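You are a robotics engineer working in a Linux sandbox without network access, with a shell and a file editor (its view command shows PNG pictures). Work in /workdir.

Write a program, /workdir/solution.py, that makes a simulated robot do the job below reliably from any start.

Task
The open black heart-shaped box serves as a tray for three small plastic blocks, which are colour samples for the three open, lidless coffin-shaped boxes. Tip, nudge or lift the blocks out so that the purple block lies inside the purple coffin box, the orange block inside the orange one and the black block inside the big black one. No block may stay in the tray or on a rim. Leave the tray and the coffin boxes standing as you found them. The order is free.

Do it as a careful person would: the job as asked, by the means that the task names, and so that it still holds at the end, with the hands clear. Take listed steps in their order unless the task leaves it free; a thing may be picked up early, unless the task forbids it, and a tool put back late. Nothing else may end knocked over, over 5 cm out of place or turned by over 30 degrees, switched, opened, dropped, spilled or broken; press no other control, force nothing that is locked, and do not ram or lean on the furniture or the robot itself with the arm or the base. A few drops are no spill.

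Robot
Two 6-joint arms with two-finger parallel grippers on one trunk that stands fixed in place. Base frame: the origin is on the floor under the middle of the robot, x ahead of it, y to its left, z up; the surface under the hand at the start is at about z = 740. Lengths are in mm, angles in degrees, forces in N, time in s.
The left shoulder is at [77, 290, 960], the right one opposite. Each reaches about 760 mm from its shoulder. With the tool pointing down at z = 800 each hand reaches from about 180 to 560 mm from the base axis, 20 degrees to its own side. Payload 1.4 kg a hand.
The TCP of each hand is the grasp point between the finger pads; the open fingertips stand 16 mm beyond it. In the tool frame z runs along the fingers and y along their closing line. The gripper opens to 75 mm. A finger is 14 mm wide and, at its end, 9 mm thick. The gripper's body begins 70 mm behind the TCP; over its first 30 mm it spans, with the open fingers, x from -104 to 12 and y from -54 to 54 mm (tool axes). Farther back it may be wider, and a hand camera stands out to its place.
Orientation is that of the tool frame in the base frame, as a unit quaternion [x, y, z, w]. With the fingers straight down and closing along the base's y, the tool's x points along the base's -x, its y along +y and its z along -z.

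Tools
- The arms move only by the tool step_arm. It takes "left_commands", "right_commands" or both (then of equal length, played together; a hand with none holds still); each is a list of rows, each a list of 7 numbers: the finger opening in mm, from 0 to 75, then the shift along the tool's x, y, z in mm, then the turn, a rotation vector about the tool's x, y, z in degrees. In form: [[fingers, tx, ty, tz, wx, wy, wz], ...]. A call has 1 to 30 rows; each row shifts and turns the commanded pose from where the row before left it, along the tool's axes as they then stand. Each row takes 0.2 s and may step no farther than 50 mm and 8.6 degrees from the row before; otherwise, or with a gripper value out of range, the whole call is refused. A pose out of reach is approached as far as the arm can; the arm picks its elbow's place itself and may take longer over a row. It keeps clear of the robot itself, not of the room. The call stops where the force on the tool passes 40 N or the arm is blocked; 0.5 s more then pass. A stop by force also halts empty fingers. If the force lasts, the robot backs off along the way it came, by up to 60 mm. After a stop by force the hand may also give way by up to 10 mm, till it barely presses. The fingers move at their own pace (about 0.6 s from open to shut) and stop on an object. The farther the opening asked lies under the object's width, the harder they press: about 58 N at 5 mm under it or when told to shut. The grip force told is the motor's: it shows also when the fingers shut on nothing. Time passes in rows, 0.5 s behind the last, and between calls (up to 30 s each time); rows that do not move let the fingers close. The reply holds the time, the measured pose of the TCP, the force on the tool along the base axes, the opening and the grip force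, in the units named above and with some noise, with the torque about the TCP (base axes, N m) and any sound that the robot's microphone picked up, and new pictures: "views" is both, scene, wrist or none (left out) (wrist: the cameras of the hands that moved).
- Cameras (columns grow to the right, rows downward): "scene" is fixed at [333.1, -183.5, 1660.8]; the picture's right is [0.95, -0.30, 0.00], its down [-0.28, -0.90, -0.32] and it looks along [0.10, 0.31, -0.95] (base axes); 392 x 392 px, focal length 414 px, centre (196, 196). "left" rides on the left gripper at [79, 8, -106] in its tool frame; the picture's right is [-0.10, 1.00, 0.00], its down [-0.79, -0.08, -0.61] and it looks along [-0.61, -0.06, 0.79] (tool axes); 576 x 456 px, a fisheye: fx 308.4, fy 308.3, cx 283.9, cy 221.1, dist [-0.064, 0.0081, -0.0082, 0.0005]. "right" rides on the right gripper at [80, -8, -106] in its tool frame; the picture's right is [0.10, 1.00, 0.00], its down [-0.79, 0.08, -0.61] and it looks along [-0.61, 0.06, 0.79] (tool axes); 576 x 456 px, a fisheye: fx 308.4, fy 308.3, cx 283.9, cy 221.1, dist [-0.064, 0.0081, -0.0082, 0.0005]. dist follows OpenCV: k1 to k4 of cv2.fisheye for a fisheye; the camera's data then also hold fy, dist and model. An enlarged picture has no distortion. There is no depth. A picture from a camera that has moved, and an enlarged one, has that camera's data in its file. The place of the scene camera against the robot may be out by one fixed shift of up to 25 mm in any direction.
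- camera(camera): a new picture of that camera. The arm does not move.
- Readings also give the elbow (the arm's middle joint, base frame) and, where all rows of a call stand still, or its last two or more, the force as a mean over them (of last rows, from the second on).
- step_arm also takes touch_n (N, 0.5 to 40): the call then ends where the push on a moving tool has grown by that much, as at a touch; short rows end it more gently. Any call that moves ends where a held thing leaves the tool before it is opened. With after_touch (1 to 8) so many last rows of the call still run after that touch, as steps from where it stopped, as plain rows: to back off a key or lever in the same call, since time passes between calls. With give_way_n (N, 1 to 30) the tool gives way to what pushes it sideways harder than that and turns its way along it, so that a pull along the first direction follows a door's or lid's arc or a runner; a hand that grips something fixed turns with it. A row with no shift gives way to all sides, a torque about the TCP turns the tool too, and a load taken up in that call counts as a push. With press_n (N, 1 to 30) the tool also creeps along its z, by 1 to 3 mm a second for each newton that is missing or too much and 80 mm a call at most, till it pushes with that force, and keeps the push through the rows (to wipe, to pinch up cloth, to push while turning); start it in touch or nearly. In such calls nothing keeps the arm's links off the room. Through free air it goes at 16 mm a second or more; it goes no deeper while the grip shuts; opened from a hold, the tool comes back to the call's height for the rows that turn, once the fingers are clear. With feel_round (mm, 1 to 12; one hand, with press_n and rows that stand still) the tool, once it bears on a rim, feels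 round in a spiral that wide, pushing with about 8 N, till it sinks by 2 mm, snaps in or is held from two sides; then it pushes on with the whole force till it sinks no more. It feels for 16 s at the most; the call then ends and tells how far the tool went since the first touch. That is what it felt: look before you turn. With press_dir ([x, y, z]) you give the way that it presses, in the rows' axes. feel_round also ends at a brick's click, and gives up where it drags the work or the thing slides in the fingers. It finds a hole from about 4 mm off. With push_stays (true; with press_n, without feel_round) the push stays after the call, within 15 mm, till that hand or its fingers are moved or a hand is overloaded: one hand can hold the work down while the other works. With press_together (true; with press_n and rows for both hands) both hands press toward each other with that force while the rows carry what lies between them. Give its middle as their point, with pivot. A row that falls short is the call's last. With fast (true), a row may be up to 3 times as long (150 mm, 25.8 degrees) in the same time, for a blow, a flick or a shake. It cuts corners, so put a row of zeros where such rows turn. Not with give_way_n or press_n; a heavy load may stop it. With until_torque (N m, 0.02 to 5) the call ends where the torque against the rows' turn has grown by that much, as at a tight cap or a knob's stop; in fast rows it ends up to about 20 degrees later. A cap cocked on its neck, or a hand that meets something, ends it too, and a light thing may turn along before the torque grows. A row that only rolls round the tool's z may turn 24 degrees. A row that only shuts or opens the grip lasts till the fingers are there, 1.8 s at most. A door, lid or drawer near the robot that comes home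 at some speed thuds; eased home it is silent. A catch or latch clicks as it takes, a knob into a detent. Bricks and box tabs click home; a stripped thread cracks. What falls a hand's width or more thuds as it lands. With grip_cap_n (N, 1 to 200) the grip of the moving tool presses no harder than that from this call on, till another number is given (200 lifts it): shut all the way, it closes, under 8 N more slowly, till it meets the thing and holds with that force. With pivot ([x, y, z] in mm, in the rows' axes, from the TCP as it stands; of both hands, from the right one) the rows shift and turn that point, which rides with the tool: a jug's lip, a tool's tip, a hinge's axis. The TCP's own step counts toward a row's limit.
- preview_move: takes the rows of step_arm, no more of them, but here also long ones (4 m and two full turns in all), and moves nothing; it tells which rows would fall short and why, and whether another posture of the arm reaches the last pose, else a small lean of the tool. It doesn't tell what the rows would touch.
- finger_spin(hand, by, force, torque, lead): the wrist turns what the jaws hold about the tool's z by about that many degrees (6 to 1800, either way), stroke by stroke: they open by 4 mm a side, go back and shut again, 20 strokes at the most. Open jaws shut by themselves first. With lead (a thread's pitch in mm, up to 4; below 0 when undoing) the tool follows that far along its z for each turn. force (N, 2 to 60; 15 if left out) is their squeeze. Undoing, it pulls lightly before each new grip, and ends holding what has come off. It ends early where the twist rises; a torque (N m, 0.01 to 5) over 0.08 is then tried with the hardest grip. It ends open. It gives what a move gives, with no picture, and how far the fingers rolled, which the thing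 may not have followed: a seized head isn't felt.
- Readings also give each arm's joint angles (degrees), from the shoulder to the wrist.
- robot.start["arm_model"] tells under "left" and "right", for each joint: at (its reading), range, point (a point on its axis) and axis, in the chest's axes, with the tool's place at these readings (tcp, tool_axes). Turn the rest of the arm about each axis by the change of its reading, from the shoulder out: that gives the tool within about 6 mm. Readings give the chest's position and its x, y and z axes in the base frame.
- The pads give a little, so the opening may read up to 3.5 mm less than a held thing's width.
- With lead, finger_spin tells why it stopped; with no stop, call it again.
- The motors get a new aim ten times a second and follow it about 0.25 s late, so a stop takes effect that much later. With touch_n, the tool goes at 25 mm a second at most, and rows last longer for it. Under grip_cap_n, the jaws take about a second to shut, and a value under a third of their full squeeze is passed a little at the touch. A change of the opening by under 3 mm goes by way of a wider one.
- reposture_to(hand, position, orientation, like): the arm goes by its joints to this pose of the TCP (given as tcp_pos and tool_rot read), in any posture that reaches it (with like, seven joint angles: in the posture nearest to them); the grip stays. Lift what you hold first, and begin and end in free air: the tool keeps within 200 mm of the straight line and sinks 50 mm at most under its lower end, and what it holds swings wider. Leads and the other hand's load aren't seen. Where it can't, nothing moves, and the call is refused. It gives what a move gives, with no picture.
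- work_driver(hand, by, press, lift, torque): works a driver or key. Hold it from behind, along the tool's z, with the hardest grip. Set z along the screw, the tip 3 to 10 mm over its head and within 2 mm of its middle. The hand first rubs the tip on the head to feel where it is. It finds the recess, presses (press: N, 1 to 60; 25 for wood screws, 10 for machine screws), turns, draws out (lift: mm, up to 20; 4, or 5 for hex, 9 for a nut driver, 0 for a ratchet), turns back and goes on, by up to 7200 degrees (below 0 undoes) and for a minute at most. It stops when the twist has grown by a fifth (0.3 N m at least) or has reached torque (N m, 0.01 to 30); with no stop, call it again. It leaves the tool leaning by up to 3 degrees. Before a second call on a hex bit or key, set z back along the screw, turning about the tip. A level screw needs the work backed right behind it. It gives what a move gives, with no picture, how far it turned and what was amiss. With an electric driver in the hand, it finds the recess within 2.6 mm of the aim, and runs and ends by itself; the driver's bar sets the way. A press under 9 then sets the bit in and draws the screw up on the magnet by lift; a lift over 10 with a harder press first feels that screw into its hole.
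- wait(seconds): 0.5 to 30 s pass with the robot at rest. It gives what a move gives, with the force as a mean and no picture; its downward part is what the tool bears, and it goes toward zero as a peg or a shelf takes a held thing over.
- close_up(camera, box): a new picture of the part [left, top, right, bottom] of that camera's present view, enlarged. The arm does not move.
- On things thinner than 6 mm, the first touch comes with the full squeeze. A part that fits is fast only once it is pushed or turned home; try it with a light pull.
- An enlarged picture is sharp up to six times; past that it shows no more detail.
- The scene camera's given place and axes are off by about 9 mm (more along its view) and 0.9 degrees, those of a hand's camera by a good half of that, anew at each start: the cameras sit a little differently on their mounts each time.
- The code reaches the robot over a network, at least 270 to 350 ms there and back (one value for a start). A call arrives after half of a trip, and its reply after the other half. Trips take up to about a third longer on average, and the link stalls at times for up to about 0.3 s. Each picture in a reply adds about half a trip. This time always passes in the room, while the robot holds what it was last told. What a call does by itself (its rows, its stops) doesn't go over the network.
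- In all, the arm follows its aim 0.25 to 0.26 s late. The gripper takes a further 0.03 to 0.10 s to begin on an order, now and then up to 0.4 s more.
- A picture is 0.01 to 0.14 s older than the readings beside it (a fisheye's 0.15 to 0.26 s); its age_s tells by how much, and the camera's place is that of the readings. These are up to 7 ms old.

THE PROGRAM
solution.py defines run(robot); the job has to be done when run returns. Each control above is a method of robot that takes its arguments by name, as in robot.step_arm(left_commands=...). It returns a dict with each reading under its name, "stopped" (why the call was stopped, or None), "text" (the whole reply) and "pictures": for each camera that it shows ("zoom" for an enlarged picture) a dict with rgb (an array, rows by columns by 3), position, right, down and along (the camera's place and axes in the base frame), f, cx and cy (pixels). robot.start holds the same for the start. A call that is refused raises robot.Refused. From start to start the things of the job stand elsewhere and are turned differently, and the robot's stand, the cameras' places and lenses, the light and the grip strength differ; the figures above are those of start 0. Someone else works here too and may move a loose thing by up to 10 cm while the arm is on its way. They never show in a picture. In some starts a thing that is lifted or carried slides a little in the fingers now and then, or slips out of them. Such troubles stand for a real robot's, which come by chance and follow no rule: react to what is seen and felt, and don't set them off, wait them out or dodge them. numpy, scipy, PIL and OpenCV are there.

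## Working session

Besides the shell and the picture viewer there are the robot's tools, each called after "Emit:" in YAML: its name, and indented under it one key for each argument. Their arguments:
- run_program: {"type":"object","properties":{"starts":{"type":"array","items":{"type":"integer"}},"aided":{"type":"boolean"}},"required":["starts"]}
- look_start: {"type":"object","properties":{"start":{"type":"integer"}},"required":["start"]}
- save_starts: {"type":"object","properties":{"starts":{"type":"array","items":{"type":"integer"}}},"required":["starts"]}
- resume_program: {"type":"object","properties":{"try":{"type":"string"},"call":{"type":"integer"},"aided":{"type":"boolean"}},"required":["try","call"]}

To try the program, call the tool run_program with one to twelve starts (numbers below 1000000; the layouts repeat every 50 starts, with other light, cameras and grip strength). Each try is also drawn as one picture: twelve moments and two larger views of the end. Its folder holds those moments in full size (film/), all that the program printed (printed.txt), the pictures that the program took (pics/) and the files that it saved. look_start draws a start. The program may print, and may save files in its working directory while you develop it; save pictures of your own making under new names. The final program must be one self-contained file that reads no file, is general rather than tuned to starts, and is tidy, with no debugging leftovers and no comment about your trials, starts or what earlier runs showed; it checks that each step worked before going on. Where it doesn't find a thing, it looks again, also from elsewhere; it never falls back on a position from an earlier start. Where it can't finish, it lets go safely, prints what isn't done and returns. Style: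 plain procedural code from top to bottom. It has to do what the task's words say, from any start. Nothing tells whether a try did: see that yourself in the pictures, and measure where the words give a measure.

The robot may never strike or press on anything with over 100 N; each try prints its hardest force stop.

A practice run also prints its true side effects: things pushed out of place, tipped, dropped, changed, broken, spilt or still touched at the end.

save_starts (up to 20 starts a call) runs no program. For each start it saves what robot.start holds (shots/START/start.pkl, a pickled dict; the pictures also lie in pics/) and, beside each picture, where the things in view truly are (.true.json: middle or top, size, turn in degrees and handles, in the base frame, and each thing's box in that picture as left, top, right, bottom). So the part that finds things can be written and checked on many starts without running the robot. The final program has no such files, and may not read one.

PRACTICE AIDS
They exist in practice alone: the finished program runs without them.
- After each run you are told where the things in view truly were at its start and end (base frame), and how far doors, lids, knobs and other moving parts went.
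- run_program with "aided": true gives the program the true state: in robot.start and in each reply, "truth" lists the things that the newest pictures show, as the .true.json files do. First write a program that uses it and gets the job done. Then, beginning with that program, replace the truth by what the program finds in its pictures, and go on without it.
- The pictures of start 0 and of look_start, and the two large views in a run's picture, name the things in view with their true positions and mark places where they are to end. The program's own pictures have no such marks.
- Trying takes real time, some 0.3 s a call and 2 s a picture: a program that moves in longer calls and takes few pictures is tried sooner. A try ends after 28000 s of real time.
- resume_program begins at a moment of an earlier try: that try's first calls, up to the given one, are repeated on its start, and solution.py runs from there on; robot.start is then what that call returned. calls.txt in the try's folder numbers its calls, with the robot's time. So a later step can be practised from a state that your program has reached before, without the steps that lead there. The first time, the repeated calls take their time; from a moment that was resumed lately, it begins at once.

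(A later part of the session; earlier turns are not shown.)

```bash
cd /workdir; ls; ls dev dev/src runs; wc -l dev/src/*; cat runs/011_start27/trace.txt | cut -c1-200 | head -150
```

```text
dev
m.png
m_left.png
m_right.png
pics
runs
shots
solution.py
start0
tab.py
dev:
ba.py
baf.py
blk.py
build.sh
core.py
data.py
e1.py
e2.py
e3.py
e4.py
fits.pkl
full.py
kin.py
mk0.py
mos.py
probe.pkl
pv.py
r1.py
r2.py
r3.py
rp.py
s009.pkl
shapes0.pkl
shapes1.pkl
src
t1.py
t10.py
t11.py
t12.py
t2.py
t3.py
t4.py
t5.py
t6.py
t7.py
t8.py
t9.py
v1.py
v2.py
vis.py

dev/src:
a_head.py
b_view.py
c_plan.py
d_move.py
e_job.py
z_dbg.py

runs:
002_start1
004_start1
006_start27
007_start0
007_start14
007_start33
007_start5
007_start8
008_start0
009_start0
010_start0
011_start27
  137 dev/src/a_head.py
  361 dev/src/b_view.py
  189 dev/src/c_plan.py
  119 dev/src/d_move.py
  377 dev/src/e_job.py
   60 dev/src/z_dbg.py
 1243 total
5|3 seek_box scene tray (563 27 270) lift -3 | t0.28 t0.30 t0.31 t0.26 t0.25 t0.22 t0.75 t0.27 t0.28 t0.22 t0.29 t0.24 3.1s
6|3 seek_box scene purple (571 146 270) lift -7 | p0.93 p0.49 p0.28 p0.26 p0.22 p0.20 1.3s
7|3 seek_box scene orange (551 -167 49) lift -16 | o1.01 o0.42 o0.19 o0.20 o0.23 o0.20 1.7s
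8|3 seek_box scene black (696 24 0) lift -7 | b0.80 b0.31 b0.25 b0.25 b0.26 b0.30 2.3s
8|3 find_block purple near [562.6  27.2] 0.99 tray h10 z743 (582 46 0) 4.0s
8|3 find_block orange near [562.6  27.2] 0.98 tray h10 z743 (582 6 0) 4.0s
8|3 find_block black near [562.6  27.2] 0.98 tray h10 z743 (552 25 0) 3.8s
8|3 survey [] 20.2s
9|30 move  [562.6  27.2 900. ] n1 err[0.7 0.5 0.5] 0.1deg F[-13.   8.  -3.] 0.0s
10|32 set_fingers 75 -> 75.0 0.0s
12|32 calibrate True [3.1 0.2 1.7] [ 0.2 -0.1 -0.3] f0.92 0.2s
13|32 align l d[-7.7  3.8 -5.1] by[-7.7  3.8 -5.1] r[ 1.5  2.2 -1.2] at[555.6  31.3 895.7] | t0.89 p0.82 b0.83 o0.90 0.6s
13|32 plan_grasp [573.8  41.1 763.5] [2 25 3] w25 room 3.8 3.9 tip 1.5 held [-1.3 17.9] cost 0.4 9.9s
13|32 plan_release [575.7 144.9 791.9] [2 14 -1] cost -3.2 fall 24 2.5s
14|50 move  [573.8  41.1 820.9] n1 err[-0.2 -1.1  1.6] 0.2deg F[-8.  5.  1.] 0.0s
15|50 align l d[-13.    6.6  -8.1] by[-5.3  2.8 -3. ] r[ 1.5  3.  -1.5] at[568.3  42.8 819.5] | t0.86 p0.94 b0.42 o0.87 0.6s
16|50 find_block purple near [583.8  43.6] 0.99 tray h10 z743 (580 44 0) 1.1s
16|50 plan_grasp [575.   42.  763.2] [-1 27 4] w24 room 4.1 3.5 tip 1.0 held [ 2.9 15.7] cost 0.3 9.3s
17|64 set_fingers 24 -> 23.8 0.0s
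22|69 move  [575.   42.  821.1] n5 err[-1.  -0.1 -1.3] 0.5deg F[-8.  5.  1.] 0.1s
25|74 move  [575.   42.  778.2] n3 err[ 0.9 -1.1 -0.6] 0.2deg F[ 1. -0.  1.] 0.0s
26|74 align l d[-7.7  5.2 -6.4] by[ 5.3 -1.5  1.7] r[ 1.5  2.7 -1.5] at[581.3  39.5 779.3] | t0.86 p0.89 b0.04 o0.83 0.5s
31|81 move  [574.7  42.6 778.2] n5 err[0.3 0.2 2.4] 0.2deg F[-10.   6.  -1.] 0.0s
32|82 move  [574.7  42.6 763.2] n1 err[-0.   1.   0.3] 0.3deg F[-6.  2.  2.] 0.0s
33|82 align l d[-7.3  5.3 -5.2] by[0.4 0.2 1.2] r[ 1.4  2.5 -1.6] at[575.1  43.7 764.7] | t0.89 p0.86 b0.01 o0.71 0.5s
33|82 lower OK ['tray'] 1.2s
34|86 set_fingers 0 -> 12.1 0.0s
35|88 move  [575.4  42.7 821. ] n1 err[-0.6  0.4  0. ] 0.1deg F[ 6. -3. -1.] 0.0s
35|88 pick OK purple 12.2s
35|88 plan_release [586.  147.2 788.5] [7 20 -0] cost -3.9 fall 23 2.3s
36|92 move  [586.  147.2 819.9] n1 err[-1.7  0.5 -1.7] 0.2deg F[-6.  2.  1.] 0.0s
37|92 align l d[-9.8  0.6 -2.6] by[-2.5 -4.8  2.6] r[ 0.   2.7 -1.9] at[581.8 142.9 820.9] | p0.96 t0.76 o0.00 b0.89 0.5s
37|92 plan_release [585.  147.6 789.6] [8 17 -4] cost -4.0 fall 23 2.4s
38|97 move  [585.  147.6 820.8] n1 err[-0.2 -0.5 -0.5] 0.3deg F[ 5. -1.  0.] 0.0s
41|100 move  [585.  147.6 789.6] n3 err[-1.1  0.4 -2.5] 0.2deg F[10. -3. -2.] 0.0s
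42|100 align l d[-10.2   0.9  -4. ] by[-0.5  0.3 -1.3] r[-0.2  2.7 -2.1] at[583.5 148.4 785.7] | p0.85 t0.77 o0.00 b0.98 0.5s
42|100 lower OK ['purple'] 0.5s
43|104 set_fingers 21 -> 21.0 0.0s
46|107 move  [583.7 148.5 820.9] n3 err[-0.6 -0.5  0.6] 0.4deg F[-8.  2. -2.] 0.0s
46|107 put OK ['purple'] 5.9s
46|107 transfer OK ['purple'] 31.4s
46|107 plan_grasp [573.5   6.4 763.2] [1 28 -4] w20 room 3.2 2.9 tip 1.1 held [-1.4 17.9] cost 1.2 8.5s
46|107 plan_release [ 532.4 -150.2  788. ] [-40 41 -1] cost -2.3 fall 25 2.3s
47|120 move  [573.5   6.4 821.1] n1 err[-0.   0.5  0.8] 0.2deg F[-13.   7.  -1.] 0.0s
48|120 align l d[-7.1  4.2 -6.7] by[ 3.1  3.3 -2.8] r[ 1.7  2.5 -1.5] at[576.6  10.3 819.1] | t0.79 b0.72 p0.81 o0.92 0.6s
49|120 find_block orange near [583.9   4.5] 0.98 tray h10 z743 (584 5 0) 1.0s
49|120 plan_grasp [575.4   6.4 762.6] [-4 27 -2] w20 room 2.4 2.3 tip 1.0 held [-0.9 17. ] cost 1.1 8.3s
50|133 set_fingers 20 -> 19.7 0.0s
51|134 move  [575.4   6.4 820.6] n1 err[ 0.3  0.2 -0.1] 0.3deg F[-13.   6.  -0.] 0.0s
53|137 move  [575.4   6.4 777.6] n2 err[ 0.5 -0.3  0.5] 0.1deg F[-13.   7.   1.] 0.0s
54|137 align l d[-7.1  3.4 -6.5] by[ 0.  -0.8  0.3] r[ 1.7  2.4 -1.6] at[575.9   5.4 778.4] | t0.83 b0.09 p0.84 o0.90 0.7s
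55|140 move  [575.6   6.4 762.6] n1 err[-0.6 -0.2 -0.3] 0.1deg F[-5.  3.  2.] 0.0s
56|140 align l d[-6.9  3.5 -6.4] by[0.2 0.1 0. ] r[ 1.6  2.4 -1.6] at[575.2   6.3 762.4] | t0.84 b0.00 p0.80 o0.83 0.5s
56|140 lower OK ['tray'] 1.2s
57|143 set_fingers 0 -> 12.0 0.0s
59|146 move  [575.5   6.6 820.7] n2 err[ 1.   0.2 -0.1] 0.2deg F[10. -6.  0.] 0.0s
59|146 pick OK orange 11.2s
59|146 plan_release [ 533.3 -150.   787.3] [-42 41 -1] cost -2.7 fall 24 2.2s
60|152 move  [ 533.3 -150.   819.9] n1 err[0.2 0.7 1.1] 0.4deg F[-11.  10.   0.] 0.0s
61|152 align l d[-7.2  6.2 -5.3] by[-0.3  2.7  1.2] r[ 2.1  2.7 -0.8] at[ 533.2 -146.6  822.1] | o0.33 t0.49 p0.00 b0.83 o0.83 t0.10 p0.00 b0.55 o0.40 t0.24 p0.00 b0.54 o0.44 t0.15 p0.00 b0.41 2.1s
62|152 seek_box left orange (544 -169 49) lift -7 | o0.90 o0.29 o0.14 o0.11 o0.21 o0.21 7.7s
63|152 align l d[ -1.6   8.2 -13.7] by[ 5.6  2.  -8.4] r[ 2.8  1.3 -1.8] at[ 538.8 -144.6  813.7] | o0.83 t0.47 p0.00 b0.81 0.7s
63|152 plan_release [ 533.  -150.6  787.3] [-45 40 1] cost -3.7 fall 24 2.2s
67|170 move  [ 533.  -150.6  820. ] n4 err[-0.7  0.3 -0.3] 0.2deg F[ 5. -4. -1.] 0.1s
70|175 move  [ 533.  -150.6  787.3] n3 err[ 0.   1.2 -0.4] 0.2deg F[ 6. -6. -1.] 0.1s
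71|175 align l d[ -2.    7.  -14.3] by[-0.4 -1.2 -0.6] r[ 3.   1.6 -2. ] at[ 532.6 -150.5  786.3] | o0.80 t0.41 p0.00 b0.71 0.4s
71|175 lower OK ['orange'] 0.6s
72|178 set_fingers 21 -> 20.6 0.0s
73|180 move  [ 531.6 -150.4  819.9] n1 err[-0.4 -0.1 -1.8] 0.0deg F[-7.  6. -2.] 0.0s
73|180 put OK ['orange'] 15.6s
73|180 transfer OK ['orange'] 37.6s
73|180 plan_grasp [556.3  24.3 763.1] [-15 19 -2] w30 room 5.7 5.5 tip 1.7 held [ 6.8 13.6] cost -1.5 8.7s
73|180 plan_release [689.5  50.8 793.1] [-31 46 -2] cost -3.0 fall 25 2.3s
74|193 move  [556.3  24.3 820.3] n1 err[-3.   1.7  1.7] 0.3deg F[-11.   6.  -0.] 0.0s
75|193 align l d[-12.2   5.2  -9.5] by[-10.2  -1.8   4.8] r[ 1.6  3.1 -1.5] at[543.1  24.2 826.8] | t0.61 p0.94 b0.87 o0.93 t0.88 p0.94 b0.92 o0.93 1.1s
76|193 find_block black near [554.1  24.6] 0.59 tray h26 z743 (539 31 24) 2.0s
76|193 pick FAILED black 3.1s
76|193 transfer FAILED ['black'] 14.1s
81|201 seek_box scene tray (563 28 271) lift -3 | t0.31 t0.29 t0.26 t0.26 t0.29 t0.19 t0.75 t0.25 t0.28 t0.22 t0.27 t0.22 3.1s
82|201 seek_box scene purple (571 147 270) lift -6 | p0.94 p0.50 p0.30 p0.25 p0.27 p0.17 1.8s
83|201 seek_box scene orange (551 -167 49) lift -16 | o1.01 o0.42 o0.21 o0.22 o0.23 o0.18 1.7s
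84|201 seek_box scene black (696 24 0) lift -7 | b0.80 b0.30 b0.21 b0.35 b0.20 b0.30 1.9s
84|201 find_block purple near [570.9 146.7] 0.99 purple h10 z743 (585 145 6) 3.2s
84|201 find_block orange near [ 550.6 -166.5] 0.95 orange h10 z743 (540 -162 144) 2.8s
84|201 find_block black near [562.7  28.4] 0.98 tray h10 z743 (553 26 0) 3.3s
84|201 survey ['orange', 'purple'] 17.7s
84|201 plan_grasp [556.9  25.5 762.8] [-6 21 -1] w27 room 5.6 5.5 tip 1.5 held [ 9.4 12.2] cost -1.6 8.8s
84|201 plan_release [692.9  53.6 796.6] [-22 47 -2] cost -1.8 fall 28 2.5s
86|239 move  [556.9  25.5 820.2] n2 err[-1.1  0.7  1.3] 0.5deg F[ 2. -1. -2.] 0.1s
87|239 align l d[-13.5   8.1  -7.8] by[-1.3  2.9  1.7] r[ 1.3  2.6 -1.2] at[554.5  29.1 823.2] | t0.89 p0.90 b0.36 o0.93 0.6s
88|239 find_block black near [553.3  23.9] 0.90 tray h10 z743 (551 24 0) 1.1s
88|239 plan_grasp [555.6  23.8 762.7] [-11 22 -1] w27 room 4.8 4.7 tip 1.3 held [ 9.3 12.1] cost -0.7 8.8s
89|252 set_fingers 27 -> 27.2 0.0s
94|258 move FAIL [555.6  23.8 820.3] n5 err[-0.2  0.2 -7.1] 0.5deg F[-7.  3.  0.] 0.1s
95|260 move  [555.6  23.8 777.7] n1 err[ 0.9  0.2 -1.1] 0.2deg F[ 7. -4.  0.] 0.0s
96|260 align l d[-3.2  1.5 -0. ] by[10.3 -6.6  7.8] r[ 0.7  1.4 -1.4] at[566.8  17.4 784.4] | t0.39 p0.40 b0.03 o0.89 t0.90 p0.85 b0.22 o0.92 1.0s
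96|260 lower FAILED ['tray'] 1.1s
96|260 pick FAILED black 11.8s
96|260 transfer FAILED ['black'] 23.0s
97|263 move  [566.8  17.4 820.5] n1 err[-0.8  0.7 -3.1] 0.2deg F[ 6. -3.  0.] 0.0s
101|267 seek_box scene tray (563 28 271) lift -3 | t0.75 t0.26 t0.30 t0.21 t0.27 t0.24 1.9s
102|267 seek_box scene purple (571 147 270) lift -6 | p0.94 p0.51 p0.30 p0.25 p0.16 p0.23 1.9s
103|267 seek_box scene orange (551 -167 49) lift -16 | o1.01 o0.42 o0.21 o0.21 o0.21 o0.18 1.8s
104|267 seek_box scene black (696 24 0) lift -7 | b0.80 b0.32 b0.26 b0.17 b0.31 b0.22 1.9s
104|267 find_block purple near [570.9 146.6] 0.99 purple h10 z743 (585 144 6) 3.0s
104|267 find_block orange near [ 550.6 -166.5] 0.95 orange h10 z743 (540 -162 144) 3.1s
104|267 find_block black near [562.8  28.3] 0.99 tray h10 z743 (553 26 0) 3.3s
104|267 survey ['orange', 'purple'] 17.0s
104|267 plan_grasp [553.9  26.1 762.1] [-6 20 -0] w24 room 4.6 4.6 tip 1.1 held [ 6.  12.8] cost -1.7 9.2s
104|267 plan_release [689.6  52.6 792.2] [-17 46 -2] cost -2.3 fall 26 2.4s
105|303 move  [553.9  26.1 820. ] n1 err[ 0.2  0.7 -1.7] 0.2deg F[-11.   6.   0.] 0.1s
106|303 align l d[-24.1   8.1  -7. ] by[-20.9   6.6  -7. ] r[-0.8  3.2 -3.2] at[533.1  33.4 811.3] | t0.25 p0.44 b0.07 o0.28 t0.53 p0.65 b0.01 o0.17 t0.40 p0.64 b0.01 o0.17 t0.12 p0.16 b0.33 o0.15 t0.
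107|303 seek_box left tray (548 26 269) lift -7 | t0.92 t0.29 t0.35 t0.32 t0.30 t0.26 7.6s
108|303 align l d[-16.1   4.4  -4.5] by[ 7.9 -3.7  2.5] r[ 1.1  2.4 -4. ] at[541.1  29.7 813.8] | t0.87 p0.89 b0.21 o0.14 0.6s
109|303 find_block black near [546.1  22.3] 0.90 tray h10 z743 (546 23 0) 1.1s
109|303 plan_grasp [548.6  22.2 763.4] [-8 22 -0] w26 room 4.8 4.7 tip 2.3 held [ 8.  13.4] cost -0.9 8.9s
110|328 set_fingers 26 -> 26.2 0.0s
111|329 move  [548.6  22.2 820.1] n1 err[-1.9  1.1  0.7] 0.3deg F[-2.  2. -1.] 0.0s
113|332 move  [548.6  22.2 778.4] n2 err[0.9 0.  0.2] 0.4deg F[ 2. -1. -1.] 0.0s
114|332 align l d[-10.4   3.6  -6.3] by[ 5.8 -0.8 -1.8] r[ 1.4  2.7 -1.6] at[555.3  21.4 776.9] | t0.82 p0.83 b0.00 o0.91 0.6s
116|335 move  [553.8  22.5 778.4] n2 err[-0.7  0.  -0.7] 0.1deg F[-8.  4.  1.] 0.0s
120|340 move  [553.8  22.5 763.4] n4 err[-1.2  0.3 -0. ] 0.2deg F[ 3. -3. -1.] 0.0s
121|340 align l d[-9.6  2.9 -5.7] by[ 0.8 -0.7  0.6] r[ 1.3  2.4 -1.6] at[553.4  22.1 764. ] | t0.84 p0.84 b0.00 o0.90 0.6s
121|340 lower OK ['tray'] 1.2s
122|344 set_fingers 0 -> 12.2 0.0s
123|346 move  [553.9  22.  820. ] n1 err[ 1.8 -1.5  3.1] 0.6deg F[2. 0. 0.] 0.0s
123|346 pick OK black 22.2s
123|346 plan_release [689.1  49.1 795.2] [-17 47 -3] cost -2.5 fall 27 2.3s
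128|356 move FAIL [689.1  49.1 819.6] n5 err[ -5.4   0.1 -10. ] 1.5deg F[-9.  4.  1.] 0.1s
128|356 plan_release [689.5  52.  793.6] [-19 46 -1] cost -3.3 fall 26 2.5s
132|362 move  [683.7  49.2 819.7] n4 err[ 0.4 -0.8  2.4] 0.4deg F[-0.  1. -0.] 0.1s
137|368 move FAIL [689.5  52.  819.3] n5 err[ -8.8   4.  -28.8] 3.3deg F[-0.  0. -1.] 0.1s
137|368 plan_release [688.2  49.3 793.5] [-21 46 -1] cost -3.3 fall 25 2.3s
142|377 move  [680.7  56.  819.5] n5 err[-1.5  0.8 -0.5] 0.6deg F[-8.  3.  2.] 0.1s
145|380 move  [688.2  49.3 819.4] n3 err[-1.3  1.1  0.9] 0.2deg F[-0.  0.  1.] 0.1s
146|380 align l d[-19.3   4.7 -10.1] by[-9.8  1.8 -4.4] r[ 1.5  2.1 -2.3] at[677.2  52.2 815.9] | b0.82 t0.62 o0.00 p0.00 0.4s
146|380 plan_release [688.   46.7 802.4] [-14 50 -3] cost -2.0 fall 34 2.4s
150|389 move  [688.   46.7 819.3] n4 err[ 0.8  0.  -0.3] 0.5deg F[-8.  3.  5.] 0.1s
155|396 move FAIL [688.   46.7 802.4] n5 err[ -8.7   3.4 -21.6] 3.4deg F[ 2. -1. -3.] 0.1s
156|396 align l d[-19.3   4.7 -10.1] by[0. 0. 0.] r[ 1.5  2.1 -2.3] at[679.4  50.1 780.8] | b0.47 t0.19 p0.00 o0.00 b0.52 t0.27 p0.00 o0.00 0.9s
156|396 lower FAILED ['black'] 1.1s
156|396 plan_release [687.7  46.1 801.8] [-25 50 -1] cost -1.9 fall 34 2.3s
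161|406 move FAIL [679.4  50.1 819.5] n5 err[-10.    5.7 -28.3] 3.0deg F[-11.   5.   1.] 0.1s
161|406 plan_release [688.7  48.6 802.9] [-13 50 -2] cost -1.9 fall 34 2.3s
162|410 move  [669.4  55.8 819.7] n1 err[ 0.6 -0.6  3.4] 1.0deg F[ 2. -1. -3.] 0.0s
167|416 move FAIL [688.7  48.6 819.2] n5 err[ 3.1 -1.7 11.3] 1.2deg F[ 1. -0. -0.] 0.1s
167|416 plan_release [687.4  45.9 802.1] [-16 50 -3] cost -2.1 fall 34 2.6s
168|420 move  [687.4  45.9 819.3] n1 err[-0.9  0.1 -2.3] 0.2deg F[-7.  2.  2.] 0.0s
169|420 align l d[-19.3   4.7 -10.1] by[0. 0. 0.] r[ 1.5  2.1 -2.3] at[686.5  46.  817. ] | b0.32 t0.05 o0.00 p0.02 b0.40 t0.13 o0.01 p0.22 1.3s
170|420 seek_box left black (690 27 3) lift -7 | b0.50 b0.93 b0.27 b0.41 b0.68 b0.33 7.5s
```

```bash
cd /workdir/dev; cat src/a_head.py src/b_view.py
```

```text
"""Lifts the three blocks out of the heart-shaped tray, each into the coffin box of its colour.

The scene camera maps the boxes and blocks. Before each grasp and each release the hand's
camera is fitted to the edges of the mapped boxes, which tells where the fingers truly are.
Lengths are in mm; angles are in radians unless a name or a note says degrees.
"""
from functools import partial
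from itertools import product

import cv2
import numpy as np
from scipy import ndimage
from scipy.spatial.transform import Rotation

TABLE = 740.0
FLOOR = TABLE + 3.0                     # inside a box
WALL = 2.9
CARRY = TABLE + 62.0                    # the hand's lowest point while it travels
CLUTTER = TABLE + 47.0                  # wrist and camera stay above this
WORKPLACE = np.array([500.0, 0.0])
COLOURS = ("purple", "orange", "black")
SIDES = {"left": 1, "right": -1}

# Each box: its colour, height and outer outline (anticlockwise).
BOXES = {
    "tray": ("black", 42.0, np.array([
        (20.9, -59.2), (28.6, -49.2), (36.2, -39.4), (43.5, -29.5), (50.3, -19.3), (56.3, -8.9),
        (60.8, 1.9), (62.8, 13.1), (61.7, 24.4), (57.3, 35.3), (49.7, 44.8), (39.6, 51.9),
        (28.1, 56.5), (16.0, 58.1), (4.2, 56.2), (-6.1, 50.6), (-13.0, 41.5), (-22.5, 49.0),
        (-34.4, 51.0), (-46.0, 48.0), (-55.4, 40.5), (-61.1, 30.2), (-62.4, 18.4), (-60.0, 6.5),
        (-55.1, -4.8), (-48.5, -15.4), (-40.6, -25.0), (-31.9, -33.6), (-22.5, -41.4),
        (-12.5, -47.9), (-1.8, -53.0), (9.4, -56.6)])),
    "purple": ("purple", 30.7, np.array([
        (-7.1, -56.7), (26.5, -52.7), (26.3, 28.1), (10.5, 56.2), (-18.9, 52.8), (-27.2, 21.1)])),
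    "orange": ("orange", 30.4, np.array([
        (-19.3, -53.6), (14.3, -54.8), (26.9, 23.5), (16.2, 53.8), (-13.3, 54.9), (-26.4, 25.7)])),
    "black": ("black", 38.0, np.array([
        (-35.9, -61.1), (10.2, -63.8), (37.9, 28.3), (23.0, 59.8), (-13.5, 63.7), (-36.3, 36.0)])),
}
# Length, width and height of a block lying flat, on its side and on its end.
BLOCK_SIZES = ((25.6, 12.7, 10.0), (25.6, 9.7, 13.0), (12.7, 9.7, 26.0))
# Sections of a finger in the tool frame: z, x of its back edge, thickness there and in front.
FINGER = np.array([(16, -7, 6, 6), (11, -11, 8, 8), (5.5, -21, 11, 9), (0, -31, 16.5, 10.5),
                   (-6, -38, 18, 12.5), (-20, -56, 23, 19), (-55, -100, 38, 38), (-70, -104, 40, 40)])
FINGER_FRONT = 8.5
JOINTS = [0, 1, 3, 4, 5, 6]
# About how far friction keeps each moving joint behind its aim.
JOINT_LAG = np.radians([0.15, 0.8, 0.5, 0.35, 0.25, 0.3])
GRIP_FORCE = 25
BOX_SEEN = 0.6                          # share of a box's edges that a picture has to confirm
BLOCK_SEEN = 0.6


# ---------------------------------------------------------------- geometry

def rot(vector):
    return Rotation.from_rotvec(vector).as_matrix()


def rotvec(matrix):
    return Rotation.from_matrix(matrix).as_rotvec()


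def rot2(angle):
    return np.array([[np.cos(angle), -np.sin(angle)], [np.sin(angle), np.cos(angle)]])


def norm(v):
    return np.linalg.norm(v, axis=-1)


def unit(v):
    return v / np.maximum(norm(v), 1e-9)[..., None]


def ramp(x, zero, one):
    return np.clip((x - zero) / (one - zero), 0, 1)


def tool_axes(angles):
    """Tool frames for (heading, lean of the tips that way, sideways lean), in degrees."""
    leaning = Rotation.from_euler("ZYX", np.multiply(angles, [1, -1, 1]), degrees=True)
    return leaning.as_matrix() @ np.diag([-1.0, 1.0, -1.0])


def sample(image, uv, border=0):
    """The image's values at the pixels uv, of any shape."""
    flat = np.asarray(uv, np.float32).reshape(-1, 2)
    grid = np.pad(flat, ((0, 2048 - len(flat) % 2048), (0, 0))).reshape(-1, 2048, 2)
    values = cv2.remap(image, grid, None, cv2.INTER_LINEAR, borderValue=border)
    return values.reshape(-1, *image.shape[2:])[:len(flat)].reshape(uv.shape[:-1] + image.shape[2:])


def make_box(name, pose):
    colour, height, outline = BOXES[name]
    return dict(name=name, colour=colour, outline=outline, base=TABLE, height=height,
                pose=np.array(pose, float), hollow=True)


def make_block(colour, size, base, pose, holder):
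    outline = np.array([(-1, -1), (1, -1), (1, 1), (-1, 1)]) * size[:2] / 2
    return dict(colour=colour, size=size, outline=outline, base=base, height=size[2],
                pose=np.array(pose, float), hollow=False, holder=holder)


def to_local(thing, points):
    return (points[..., :2] - thing["pose"][:2]) @ rot2(thing["pose"][2])


def to_world(thing, points):
    xy = points[..., :2] @ rot2(thing["pose"][2]).T + thing["pose"][:2]
    return np.concatenate([xy, points[..., 2:] + thing["base"]], -1)


def carried_along(old, new, point):
    """Where a point of a box lies, seen from above, once the box has gone from old to new."""
    return rot2(new["pose"][2]) @ to_local(old, point) + new["pose"][:2]


def corners(thing, height):
    return to_world(thing, np.insert(thing["outline"], 2, height, axis=1))


DISTANCE_MAPS = {}


def outside(thing, points):
    """How far the points lie outside the thing's outline, seen from above; negative inside."""
    key = thing["outline"].tobytes()
    if key not in DISTANCE_MAPS:
        mask = np.zeros((1281, 1281), np.uint8)
        cv2.fillPoly(mask, [np.int32((thing["outline"] * 4 + 640) * 16)], 1, shift=4)
        DISTANCE_MAPS[key] = (cv2.distanceTransform(1 - mask, cv2.DIST_L2, 0)
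                              - cv2.distanceTransform(mask, cv2.DIST_L2, 0)) / 4
    return sample(DISTANCE_MAPS[key], to_local(thing, points) * 4 + 640, 100)


# ---------------------------------------------------------------- pictures

def make_view(picture):
    """A picture with its camera; "free" marks the pixels that show the room."""
    rgb = picture["rgb"].astype(np.float32)
    view = dict(rgb=rgb, eye=np.array(picture["position"], float),
                axes=np.array([picture["right"], picture["down"], picture["along"]], float),
                focal=np.array([picture["f"], picture.get("fy", picture["f"])]),
                centre=np.array([picture["cx"], picture["cy"]]) - 0.5, dist=picture.get("dist"),
                free=np.ones(rgb.shape[:2], np.float32), maps={})
    if view["dist"] is not None:
        pixels = np.dstack(np.indices(rgb.shape[:2])[::-1])
        view["free"] *= norm(pixels - view["centre"]) < 0.99 * view["focal"][0]
    return view


def moved_view(view, turn, shift):
    """The same picture with its camera turned about the origin and then shifted."""
    return dict(view, eye=turn @ view["eye"] + shift, axes=view["axes"] @ turn.T)


def project(view, points):
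    ray = (points - view["eye"]) @ view["axes"].T
    if view["dist"] is None:
        return ray[..., :2] / np.maximum(ray[..., 2:], 1e-3) * view["focal"] + view["centre"]
    angle = np.minimum(np.arctan2(norm(ray[..., :2]), ray[..., 2]), 1.3)
    bent = angle * np.polyval([*view["dist"][::-1], 1], angle ** 2)
    return unit(ray[..., :2]) * bent[..., None] * view["focal"] + view["centre"]


def level_grid(centre, offsets, z):
    """A square of points at height z; columns run along x and rows along y."""
    x, y = np.meshgrid(centre[0] + offsets, centre[1] + offsets)
    return np.dstack([x, y, np.full(x.shape, z)])


def mask_hand(view, position, axes, width):
    """Takes the gripper's body and fingers out of the view's free pixels."""
    parts = [list(product((-104, 14), np.linspace(-70, 70, 7), (-66, -104)))]
    for sign, k in product((-1, 1), range(len(FINGER) - 1)):
        parts.append([(x, sign * (width / 2 + y), z) for z, back, _, thick in FINGER[k:k + 2]
                      for x in (back, FINGER_FRONT) for y in (0, thick)])
    mask = np.zeros(view["free"].shape, np.uint8)
    for part in parts:
        uv = project(view, np.array(part, float) @ axes.T + position)
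        cv2.fillConvexPoly(mask, cv2.convexHull(np.int32(np.clip(uv, -5000, 5000))), 1)
    size = 2 * int(view["focal"][0] * 0.012) + 1
    mask = cv2.dilate(mask, cv2.getStructuringElement(cv2.MORPH_ELLIPSE, (size, size)))
    view["free"] = view["free"] * (1 - mask)


def likeness(view, colour):
    """How much each pixel looks like that colour, from 0 to 1."""
    if not view["maps"]:
        rgb = cv2.GaussianBlur(view["rgb"], (0, 0), 0.7)
        grey = rgb.min(2)
        white = rgb[grey >= np.percentile(grey, 92)].mean(0) + 1
        r, g, b = np.moveaxis(rgb * (white.mean() / white) + 4, 2, 0)
        view["maps"].update(
            orange=(ramp((r - b) / r, 0.3, 0.55) * ramp(g / r, 0.85, 0.7)
                    * ramp((g - b) / r, -0.02, 0.1) * ramp(r, 25, 50)),
            purple=(ramp((b - g) / b, 0.15, 0.35) * ramp(r / b, 1.1, 0.9)
                    * ramp((r - g) / b, -0.1, 0.03) * ramp(b, 12, 25)),
            black=ramp(np.max([r, g, b], 0) / max(white.mean(), 120), 0.7, 0.15))
    return view["maps"][colour].astype(np.float32)


# ---------------------------------------------------------------- finding boxes

def silhouettes(view, name, centre, radius, yaws):
    """Rough poses at which the box would match a patch of its colour, best first."""
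    colour, height, _ = BOXES[name]
    eye, mid, step = view["eye"], TABLE + height / 2, 2.5
    like = likeness(view, colour) * view["free"]
    tiles = int(np.ceil(radius / (0.14 * norm(eye - [*centre, mid]))))
    half = radius / tiles
    found = []
    for offset in product((2 * np.arange(tiles) - tiles + 1) * half, repeat=2):
        spot = centre + offset
        slant = norm(spot - eye[:2]) / max(eye[2] - mid, 1)
        if slant > 4 or eye[2] - mid < height or norm(offset) > radius + half:
            continue
        k, m = int((85 + 30 * slant) / step), int(half / step) + 1
        uv = project(view, level_grid(spot, np.arange(-k - m, k + m + 1) * step, mid))
        plan, seen = sample(like, uv), sample(view["free"], uv)
        if plan[k - 10:10 - k, k - 10:10 - k].max() < 0.5:
            continue
        for yaw in yaws:
            mask = np.zeros((2 * k + 1, 2 * k + 1), np.uint8)
            for level in np.linspace(0, height, 5):
                ring = corners(make_box(name, [*spot, yaw]), level) - eye
                xy = eye[:2] + ring[:, :2] * (mid - eye[2]) / ring[:, 2:]
                cv2.fillPoly(mask, [np.int32(((xy - spot) / step + k) * 16)], 1, shift=4)
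            depth, gap = (cv2.distanceTransform(a, cv2.DIST_L2, 3) * step for a in (mask, 1 - mask))
            means, covers = [], []
            for weights in (mask * np.where(depth < 9, 1, 0.3), (gap > step) & (gap < 9 + step)):
                weights = np.float32(weights / weights.sum())
                covers.append(cv2.matchTemplate(seen, weights, cv2.TM_CCORR))
                means.append(cv2.matchTemplate(plan, weights, cv2.TM_CCORR)
                             / np.maximum(covers[-1], 0.05))
            score = (means[0] - means[1]) * ramp(np.minimum(*covers), 0.2, 0.55)
            i, j = np.unravel_index(score.argmax(), score.shape)
            found.append((score[i, j], np.array([*(spot + np.array([j - m, i - m]) * step), yaw])))
    poses = []
    for score, pose in sorted(found, key=lambda item: -item[0]):
        if score > 0.2 and all(norm(pose[:2] - other[:2]) > 25 or np.cos(pose[2] - other[2]) < 0.8
                               for other in poses):
            poses.append(pose)
    return poses


def hidden(points, eye, boxes):
    """Whether a wall of one of the boxes stands between each point and the eye."""
    rays = points[:, None] + unit(eye - points)[:, None] * np.arange(4, 140, 1.6)[:, None]
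    blocked = np.zeros(len(points), bool)
    for box in boxes:
        gap = outside(box, rays)
        below_rim = rays[..., 2] < TABLE + box["height"] - 0.7
        blocked |= (below_rim & (gap < -0.5) & (gap > 0.4 - WALL)).any(1)
    return blocked


def box_edges(box, eye):
    """Points on the edges that face the eye.

    Rows hold the point, the edge's direction, the way into the material, and the kind of edge:
    1 against the background, 0 a crease, -1 the inner rim.
    """
    outline, height = box["outline"], box["height"]
    sides = np.roll(outline, -1, 0) - outline
    along = unit(sides)
    out = along[:, ::-1] * [1, -1]
    facing = ((to_local(box, eye) - outline) * out).sum(1) > 0
    rows = []
    for i, length in enumerate(norm(sides)):
        count = max(1, round(length / 5))
        for share in (np.arange(count) + 0.5) / count:
            p = outline[i] + along[i] * (1.5 + share * (length - 3))
            rows.append([*p, height, *along[i], 0, *-out[i], 0, not facing[i]])
            rows.append([*(p - out[i] * WALL), height, *along[i], 0, *out[i], 0, -1])
            if facing[i]:
                rows.append([*p, 0, *along[i], 0, *-out[i], 0, 1])
        bend, flank = -along[i] @ out[i - 1], facing[i] != facing[i - 1]
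        if bend > 0 and (flank or (facing[i] and bend > 0.35)):
            rows += [[*outline[i], z, 0, 0, 1, *-unit(out[i] + out[i - 1]), 0, flank]
                     for z in np.arange(2.5, height - 2, 5)]
    return np.array(rows, float)


def fingertips(width):
    """The fingertips in the tool frame, as a thing whose edges can be fitted."""
    rows = []
    for sign in (-1, 1):
        a, b, c, d, e = (np.array([x, sign * (width / 2 + y), z]) for x, y, z in (
            (6, 0, 16), (6, 2.7, 16), (6, 8.4, -14), (-6.7, 0, 16), (-31.2, 0.6, -14)))
        for start, end, count, inward in ((a, b, 4, (0, 0, -1)), (b, c, 16, (0, -sign, 0)),
                                          (a, d, 6, (0, sign, 0)), (d, e, 12, (0, sign, 0))):
            rows += [[*point, *unit(end - start), *inward, 1]
                     for point in np.linspace(start, end, count + 2)[1:-1]]
    return dict(edges=np.array(rows), pose=np.zeros(3), base=0, colour="black")


def find_edges(view, thing, boxes, reach):
    """For each visible edge point of the thing, the picture's strongest edges within reach."""
    rows = thing["edges"] if "edges" in thing else box_edges(thing, view["eye"])
    points = to_world(thing, rows[:, :3])
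    uv = project(view, points)
    along, inward = (project(view, to_world(thing, rows[:, :3] + rows[:, k:k + 3])) - uv
                     for k in (3, 6))
    scale = max(float(np.median(norm(along))), 0.05)
    along = unit(along)
    across = along[:, ::-1] * [1, -1]
    depth = (across * inward).sum(1)
    across *= -np.sign(depth)[:, None]
    distinct = (rows[:, 9] >= 0) | (np.abs(depth) * WALL > 3)
    shown = (sample(view["free"], uv) > 0.9) & ~hidden(points, view["eye"], boxes)
    use = distinct & shown
    kind, points, uv, along, across = (a[use] for a in (rows[:, 9], points, uv, along, across))

    span = int(min(reach * scale, 60)) + 6
    steps = np.arange(-span, span + 1.0)
    strip = np.linspace(-1, 1, 5) * max(1.5, scale * (1 if "edges" in thing else 2))
    pixels = (uv[:, None, None] + across[:, None, None] * steps[:, None, None]
              + along[:, None, None] * strip[:, None])
    profile = ndimage.gaussian_filter1d(sample(view["rgb"], pixels).mean(2), 0.8, axis=1)
    like = sample(likeness(view, thing["colour"]), pixels).mean(2)
    jump = norm(profile[:, 2:] - profile[:, :-2])
    before, here, after = jump[:, 1:-3], jump[:, 2:-2], jump[:, 3:-1]
    contrast = (here / (profile[:, 3:-3].mean(2) + 25)) ** 2
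    fades = ramp(like[:, 1:-5] - like[:, 5:-1], 0, 0.4) * (kind == 1)[:, None]
    merit = contrast / (contrast + 0.01) * (here >= before) * (here > after) * (0.6 + 0.4 * fades)
    curve = np.minimum(before - 2 * here + after, -1e-6)
    offset = steps[3:-3] + np.clip(0.5 * (before - after) / curve, -1, 1)
    best = np.argsort(-merit, axis=1)[:, :6]
    slope = [((project(view, points + 0.1 * e) - uv) * across).sum(1) / 0.1 for e in np.eye(3)]
    return dict(points=points, kind=kind, slope=np.stack(slope, 1), seen=shown[distinct].mean(),
                offset=np.take_along_axis(offset, best, 1), merit=np.take_along_axis(merit, best, 1),
                scale=np.full(len(uv), scale), noise=np.full(len(uv), max(0.8, 0.45 * scale)))


def support(view, thing, boxes):
    """The share of the thing's edges that the picture confirms; less if few are in view."""
    marks = find_edges(view, thing, boxes, 1.5)
    if len(marks["points"]) < 12:
        return 0.0
    hits = marks["merit"] * np.exp(-0.5 * (marks["offset"] / (1.3 * marks["noise"][:, None])) ** 2)
    share = hits.max(1).sum() / np.where(marks["kind"] == 1, 1, 0.45).sum()
    return float(share * ramp(marks["seen"], 0.1, 0.4))


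def fit(view, things, boxes, pivot, sway, plays, reach, tries):
    """Brings the things' edges onto the picture's by moving both them and the camera.

    sway is the camera's likely error (degrees about pivot, mm sideways, mm up) and plays hold
    each thing's (mm, degrees). The things' poses are changed in place. Returns the camera's
    correction as the turn and shift of moved_view.
    """
    size = 6 + 3 * len(things)
    spread = np.r_[[np.radians(sway[0])] * 3, sway[1], sway[1], sway[2],
                   np.ravel([(mm, mm, np.radians(degrees)) for mm, degrees in plays])]
    state, turn, shift = np.zeros(size), np.eye(3), np.zeros(3)
    poses = [thing["pose"] for thing in things]
    rng = np.random.default_rng(0)
    for span, count in ((reach, tries), (reach / 2.5, tries // 3), (1.5, 1)):
        marks = [find_edges(moved_view(view, turn, shift), thing, boxes, span) for thing in things]
        parts = []
        for k, (thing, mark) in enumerate(zip(things, marks)):
            points, slope = mark["points"], mark["slope"]
            part = np.zeros((len(points), size))
            part[:, :3] = -np.cross(points - pivot - state[3:6], slope)
            part[:, 3:6] = -slope
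            part[:, 6 + 3 * k:8 + 3 * k] = slope[:, :2]
            part[:, 8 + 3 * k] = np.cross(points - [*thing["pose"][:2], 0], slope)[:, 2]
            parts.append(part * spread)
        jac = np.vstack(parts)
        if len(jac) < 10:
            break
        offset, merit, scale, noise = (np.concatenate([mark[key] for mark in marks])
                                       for key in ("offset", "merit", "scale", "noise"))
        squares = (jac[:, :, None] * jac[:, None, :]).reshape(len(jac), -1)
        in_mm = jac / scale[:, None]
        scatter = np.linalg.inv(np.eye(size) + in_mm.T @ in_mm / len(jac) / (span / 4) ** 2)
        guesses = rng.multivariate_normal(np.zeros(size), scatter, count)
        guesses[0] = 0
        for blur in np.geomspace(max(span / 3.5, 0.5), 0.4, 7):
            width = np.maximum(blur * scale, noise)
            misses = (offset - (guesses @ jac.T)[..., None]) / width[:, None]
            pull = merit * np.exp(-0.5 * misses ** 2)
            weight = pull.max(2) / width ** 2
            wanted = (weight * offset[np.arange(len(jac)), pull.argmax(2)]) @ jac - state / spread
            normal = (weight @ squares).reshape(-1, size, size) + np.eye(size)
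            guesses = np.linalg.solve(normal, wanted[..., None])[..., 0]
        misses = (offset - (guesses @ jac.T)[..., None]) / (1.3 * noise[:, None])
        worth = (merit * np.exp(-0.5 * misses ** 2)).max(2).sum(1)
        state += spread * guesses[np.argmax(worth - 0.5 * norm(guesses + state / spread) ** 2)]
        turn = rot(state[:3])
        shift = pivot - turn @ pivot + state[3:6]
        for k, thing in enumerate(things):
            thing["pose"] = poses[k] + state[6 + 3 * k:9 + 3 * k]
    return turn, shift


def match_box(view, name, spot, others, sway):
    """The best fit of the box near that spot: its support, the box and the camera's correction."""
    best = (0.0, None, None)
    for pose in silhouettes(view, name, spot, 20, np.radians(np.arange(0, 360, 10)))[:6]:
        box = make_box(name, pose)
        pivot = np.array([*pose[:2], TABLE])
        correction = fit(view, [box], [box, *others], pivot, sway, [(8, 8)], 14, 60)
        score = support(moved_view(view, *correction), box, [box, *others])
        if score > best[0]:
            best = (score, box, correction)
    return best


# ---------------------------------------------------------------- finding blocks

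def in_sight(view, points, boxes):
    """1 where the camera sees the level grid of points past the boxes' walls and the hand."""
    eye, z = view["eye"], points[0, 0, 2]
    seen = sample(view["free"], project(view, points)) > 0.9
    for box in boxes:
        rim = TABLE + box["height"]
        if z < rim and norm(box["pose"][:2] - points.mean((0, 1))[:2]) < 170:
            low = outside(box, points)
            high = outside(box, points + (eye - points) * (rim - z) / (eye[2] - z))
            seen &= (np.minimum(low, high) > 1) | (np.maximum(low, high) < -WALL - 1)
    return np.float32(seen)


def face_score(plan, seen, cells, on_dark):
    """How well an even, coloured rectangle with four sharp sides fits at each cell of a plan view.

    plan holds log red, green and blue and the colour's likeness. On dark ground the rectangle
    has to be the lighter.
    """
    shade, score = plan[..., :3], 1
    for axis in (0, 1):
        window = (int(cells[0] - 5) | 1, 1) if axis == 0 else (1, int(cells[1] - 5) | 1)
        both = np.roll(seen, 1, axis) * np.roll(seen, -1, axis)
        share = cv2.blur(both, window)
        rise = (np.roll(shade, -1, axis) - np.roll(shade, 1, axis)) * both[..., None]
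        rise = cv2.blur(rise, window) / (share[..., None] + 0.05)
        level = rise.mean(2) if on_dark else (rise ** 2).mean(2)
        for sign in (1, -1):
            jump = np.maximum(sign * level, 0) ** 2 if on_dark else level
            side = share * jump / (jump + 0.09 ** 2) + (1 - share) * 0.15
            score = score * np.roll(np.maximum(side, 0), sign * round(cells[1 - axis] / 2), axis)
    face, grey = (int(cells[0] - 7) | 1, int(cells[1] - 7) | 1), shade.mean(2)
    share = cv2.blur(seen, face)
    mean, square, like = (cv2.blur(a * seen, face) / np.maximum(share, 1e-3)
                          for a in (grey, grey ** 2, plan[..., 3]))
    return (score ** 0.25 * ramp(share, 0.2, 0.7) * ramp(like, 0.2, 0.6)
            * ramp(square - mean ** 2, 0.2 ** 2, 0.05 ** 2))


def match_block(view, colour, boxes, centre, radius, base, holder=None):
    """The likeliest block that stands at height base near centre, with its "score"."""
    like = likeness(view, colour)
    if colour == "black":
        like = ramp(like, 0, 0.25) * (1 - likeness(view, "orange")) * (1 - likeness(view, "purple"))
    layers = np.dstack([np.log(cv2.GaussianBlur(view["rgb"], (0, 0), 0.6) + 14), like])
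    on_dark = holder is not None and holder["colour"] == "black"
    step = 0.6
    n = int((radius + 16) / step)
    best = dict(score=0.0)
    for size in BLOCK_SIZES:
        top = level_grid(centre, np.arange(-n, n + 1) * step, base + size[2])
        foot = top - [0, 0, size[2] - 2]
        plan, seen = sample(layers, project(view, top)), in_sight(view, top, boxes)
        bare = in_sight(view, foot, boxes) * ramp(sample(like, project(view, foot)), 0.4, 0.1)
        room = (1 - 0.6 * bare) * (norm(top[..., :2] - centre) < radius)
        if holder is not None:
            room *= outside(holder, top) < 1.5 - WALL - size[1] / 2
        if (plan[..., 3] * seen * room).sum() * step ** 2 < 20:
            continue
        for yaw in np.arange(0.0, 180, 6):
            turned = cv2.getRotationMatrix2D((n, n), yaw, 1)
            maps = [cv2.warpAffine(a, turned, seen.shape) for a in (plan, seen, room)]
            score = face_score(*maps[:2], np.divide(size, step), on_dark) * maps[2]
            score *= 1 if size[2] < size[0] else 0.85
            i, j = np.unravel_index(score.argmax(), score.shape)
            if score[i, j] > best["score"]:
                xy = centre + rot2(np.radians(yaw)) @ [j - n, i - n] * step
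                best = make_block(colour, size, base, [*xy, np.radians(yaw)], holder and holder["name"])
                best["score"] = float(score[i, j])
    return best


def changed_spots(view, earlier, centre, radius):
    """Places on the table where something of a block's size differs between two scene views."""
    points = level_grid(centre, np.arange(-radius, radius, 2.0), TABLE + 8)
    uv = project(view, points)
    now, then = (np.log(sample(cv2.GaussianBlur(v["rgb"], (0, 0), 1), uv) + 20) for v in (view, earlier))
    change = norm(now - then - np.median(now - then, (0, 1)))
    labels, count = ndimage.label(change > 0.35)
    spots = [(change[labels == k].sum(), points[labels == k].mean(0)[:2]) for k in range(1, count + 1)
             if 60 < 4 * (labels == k).sum() < 1500]
    return [spot for _, spot in sorted(spots, key=lambda item: -item[0])]
```

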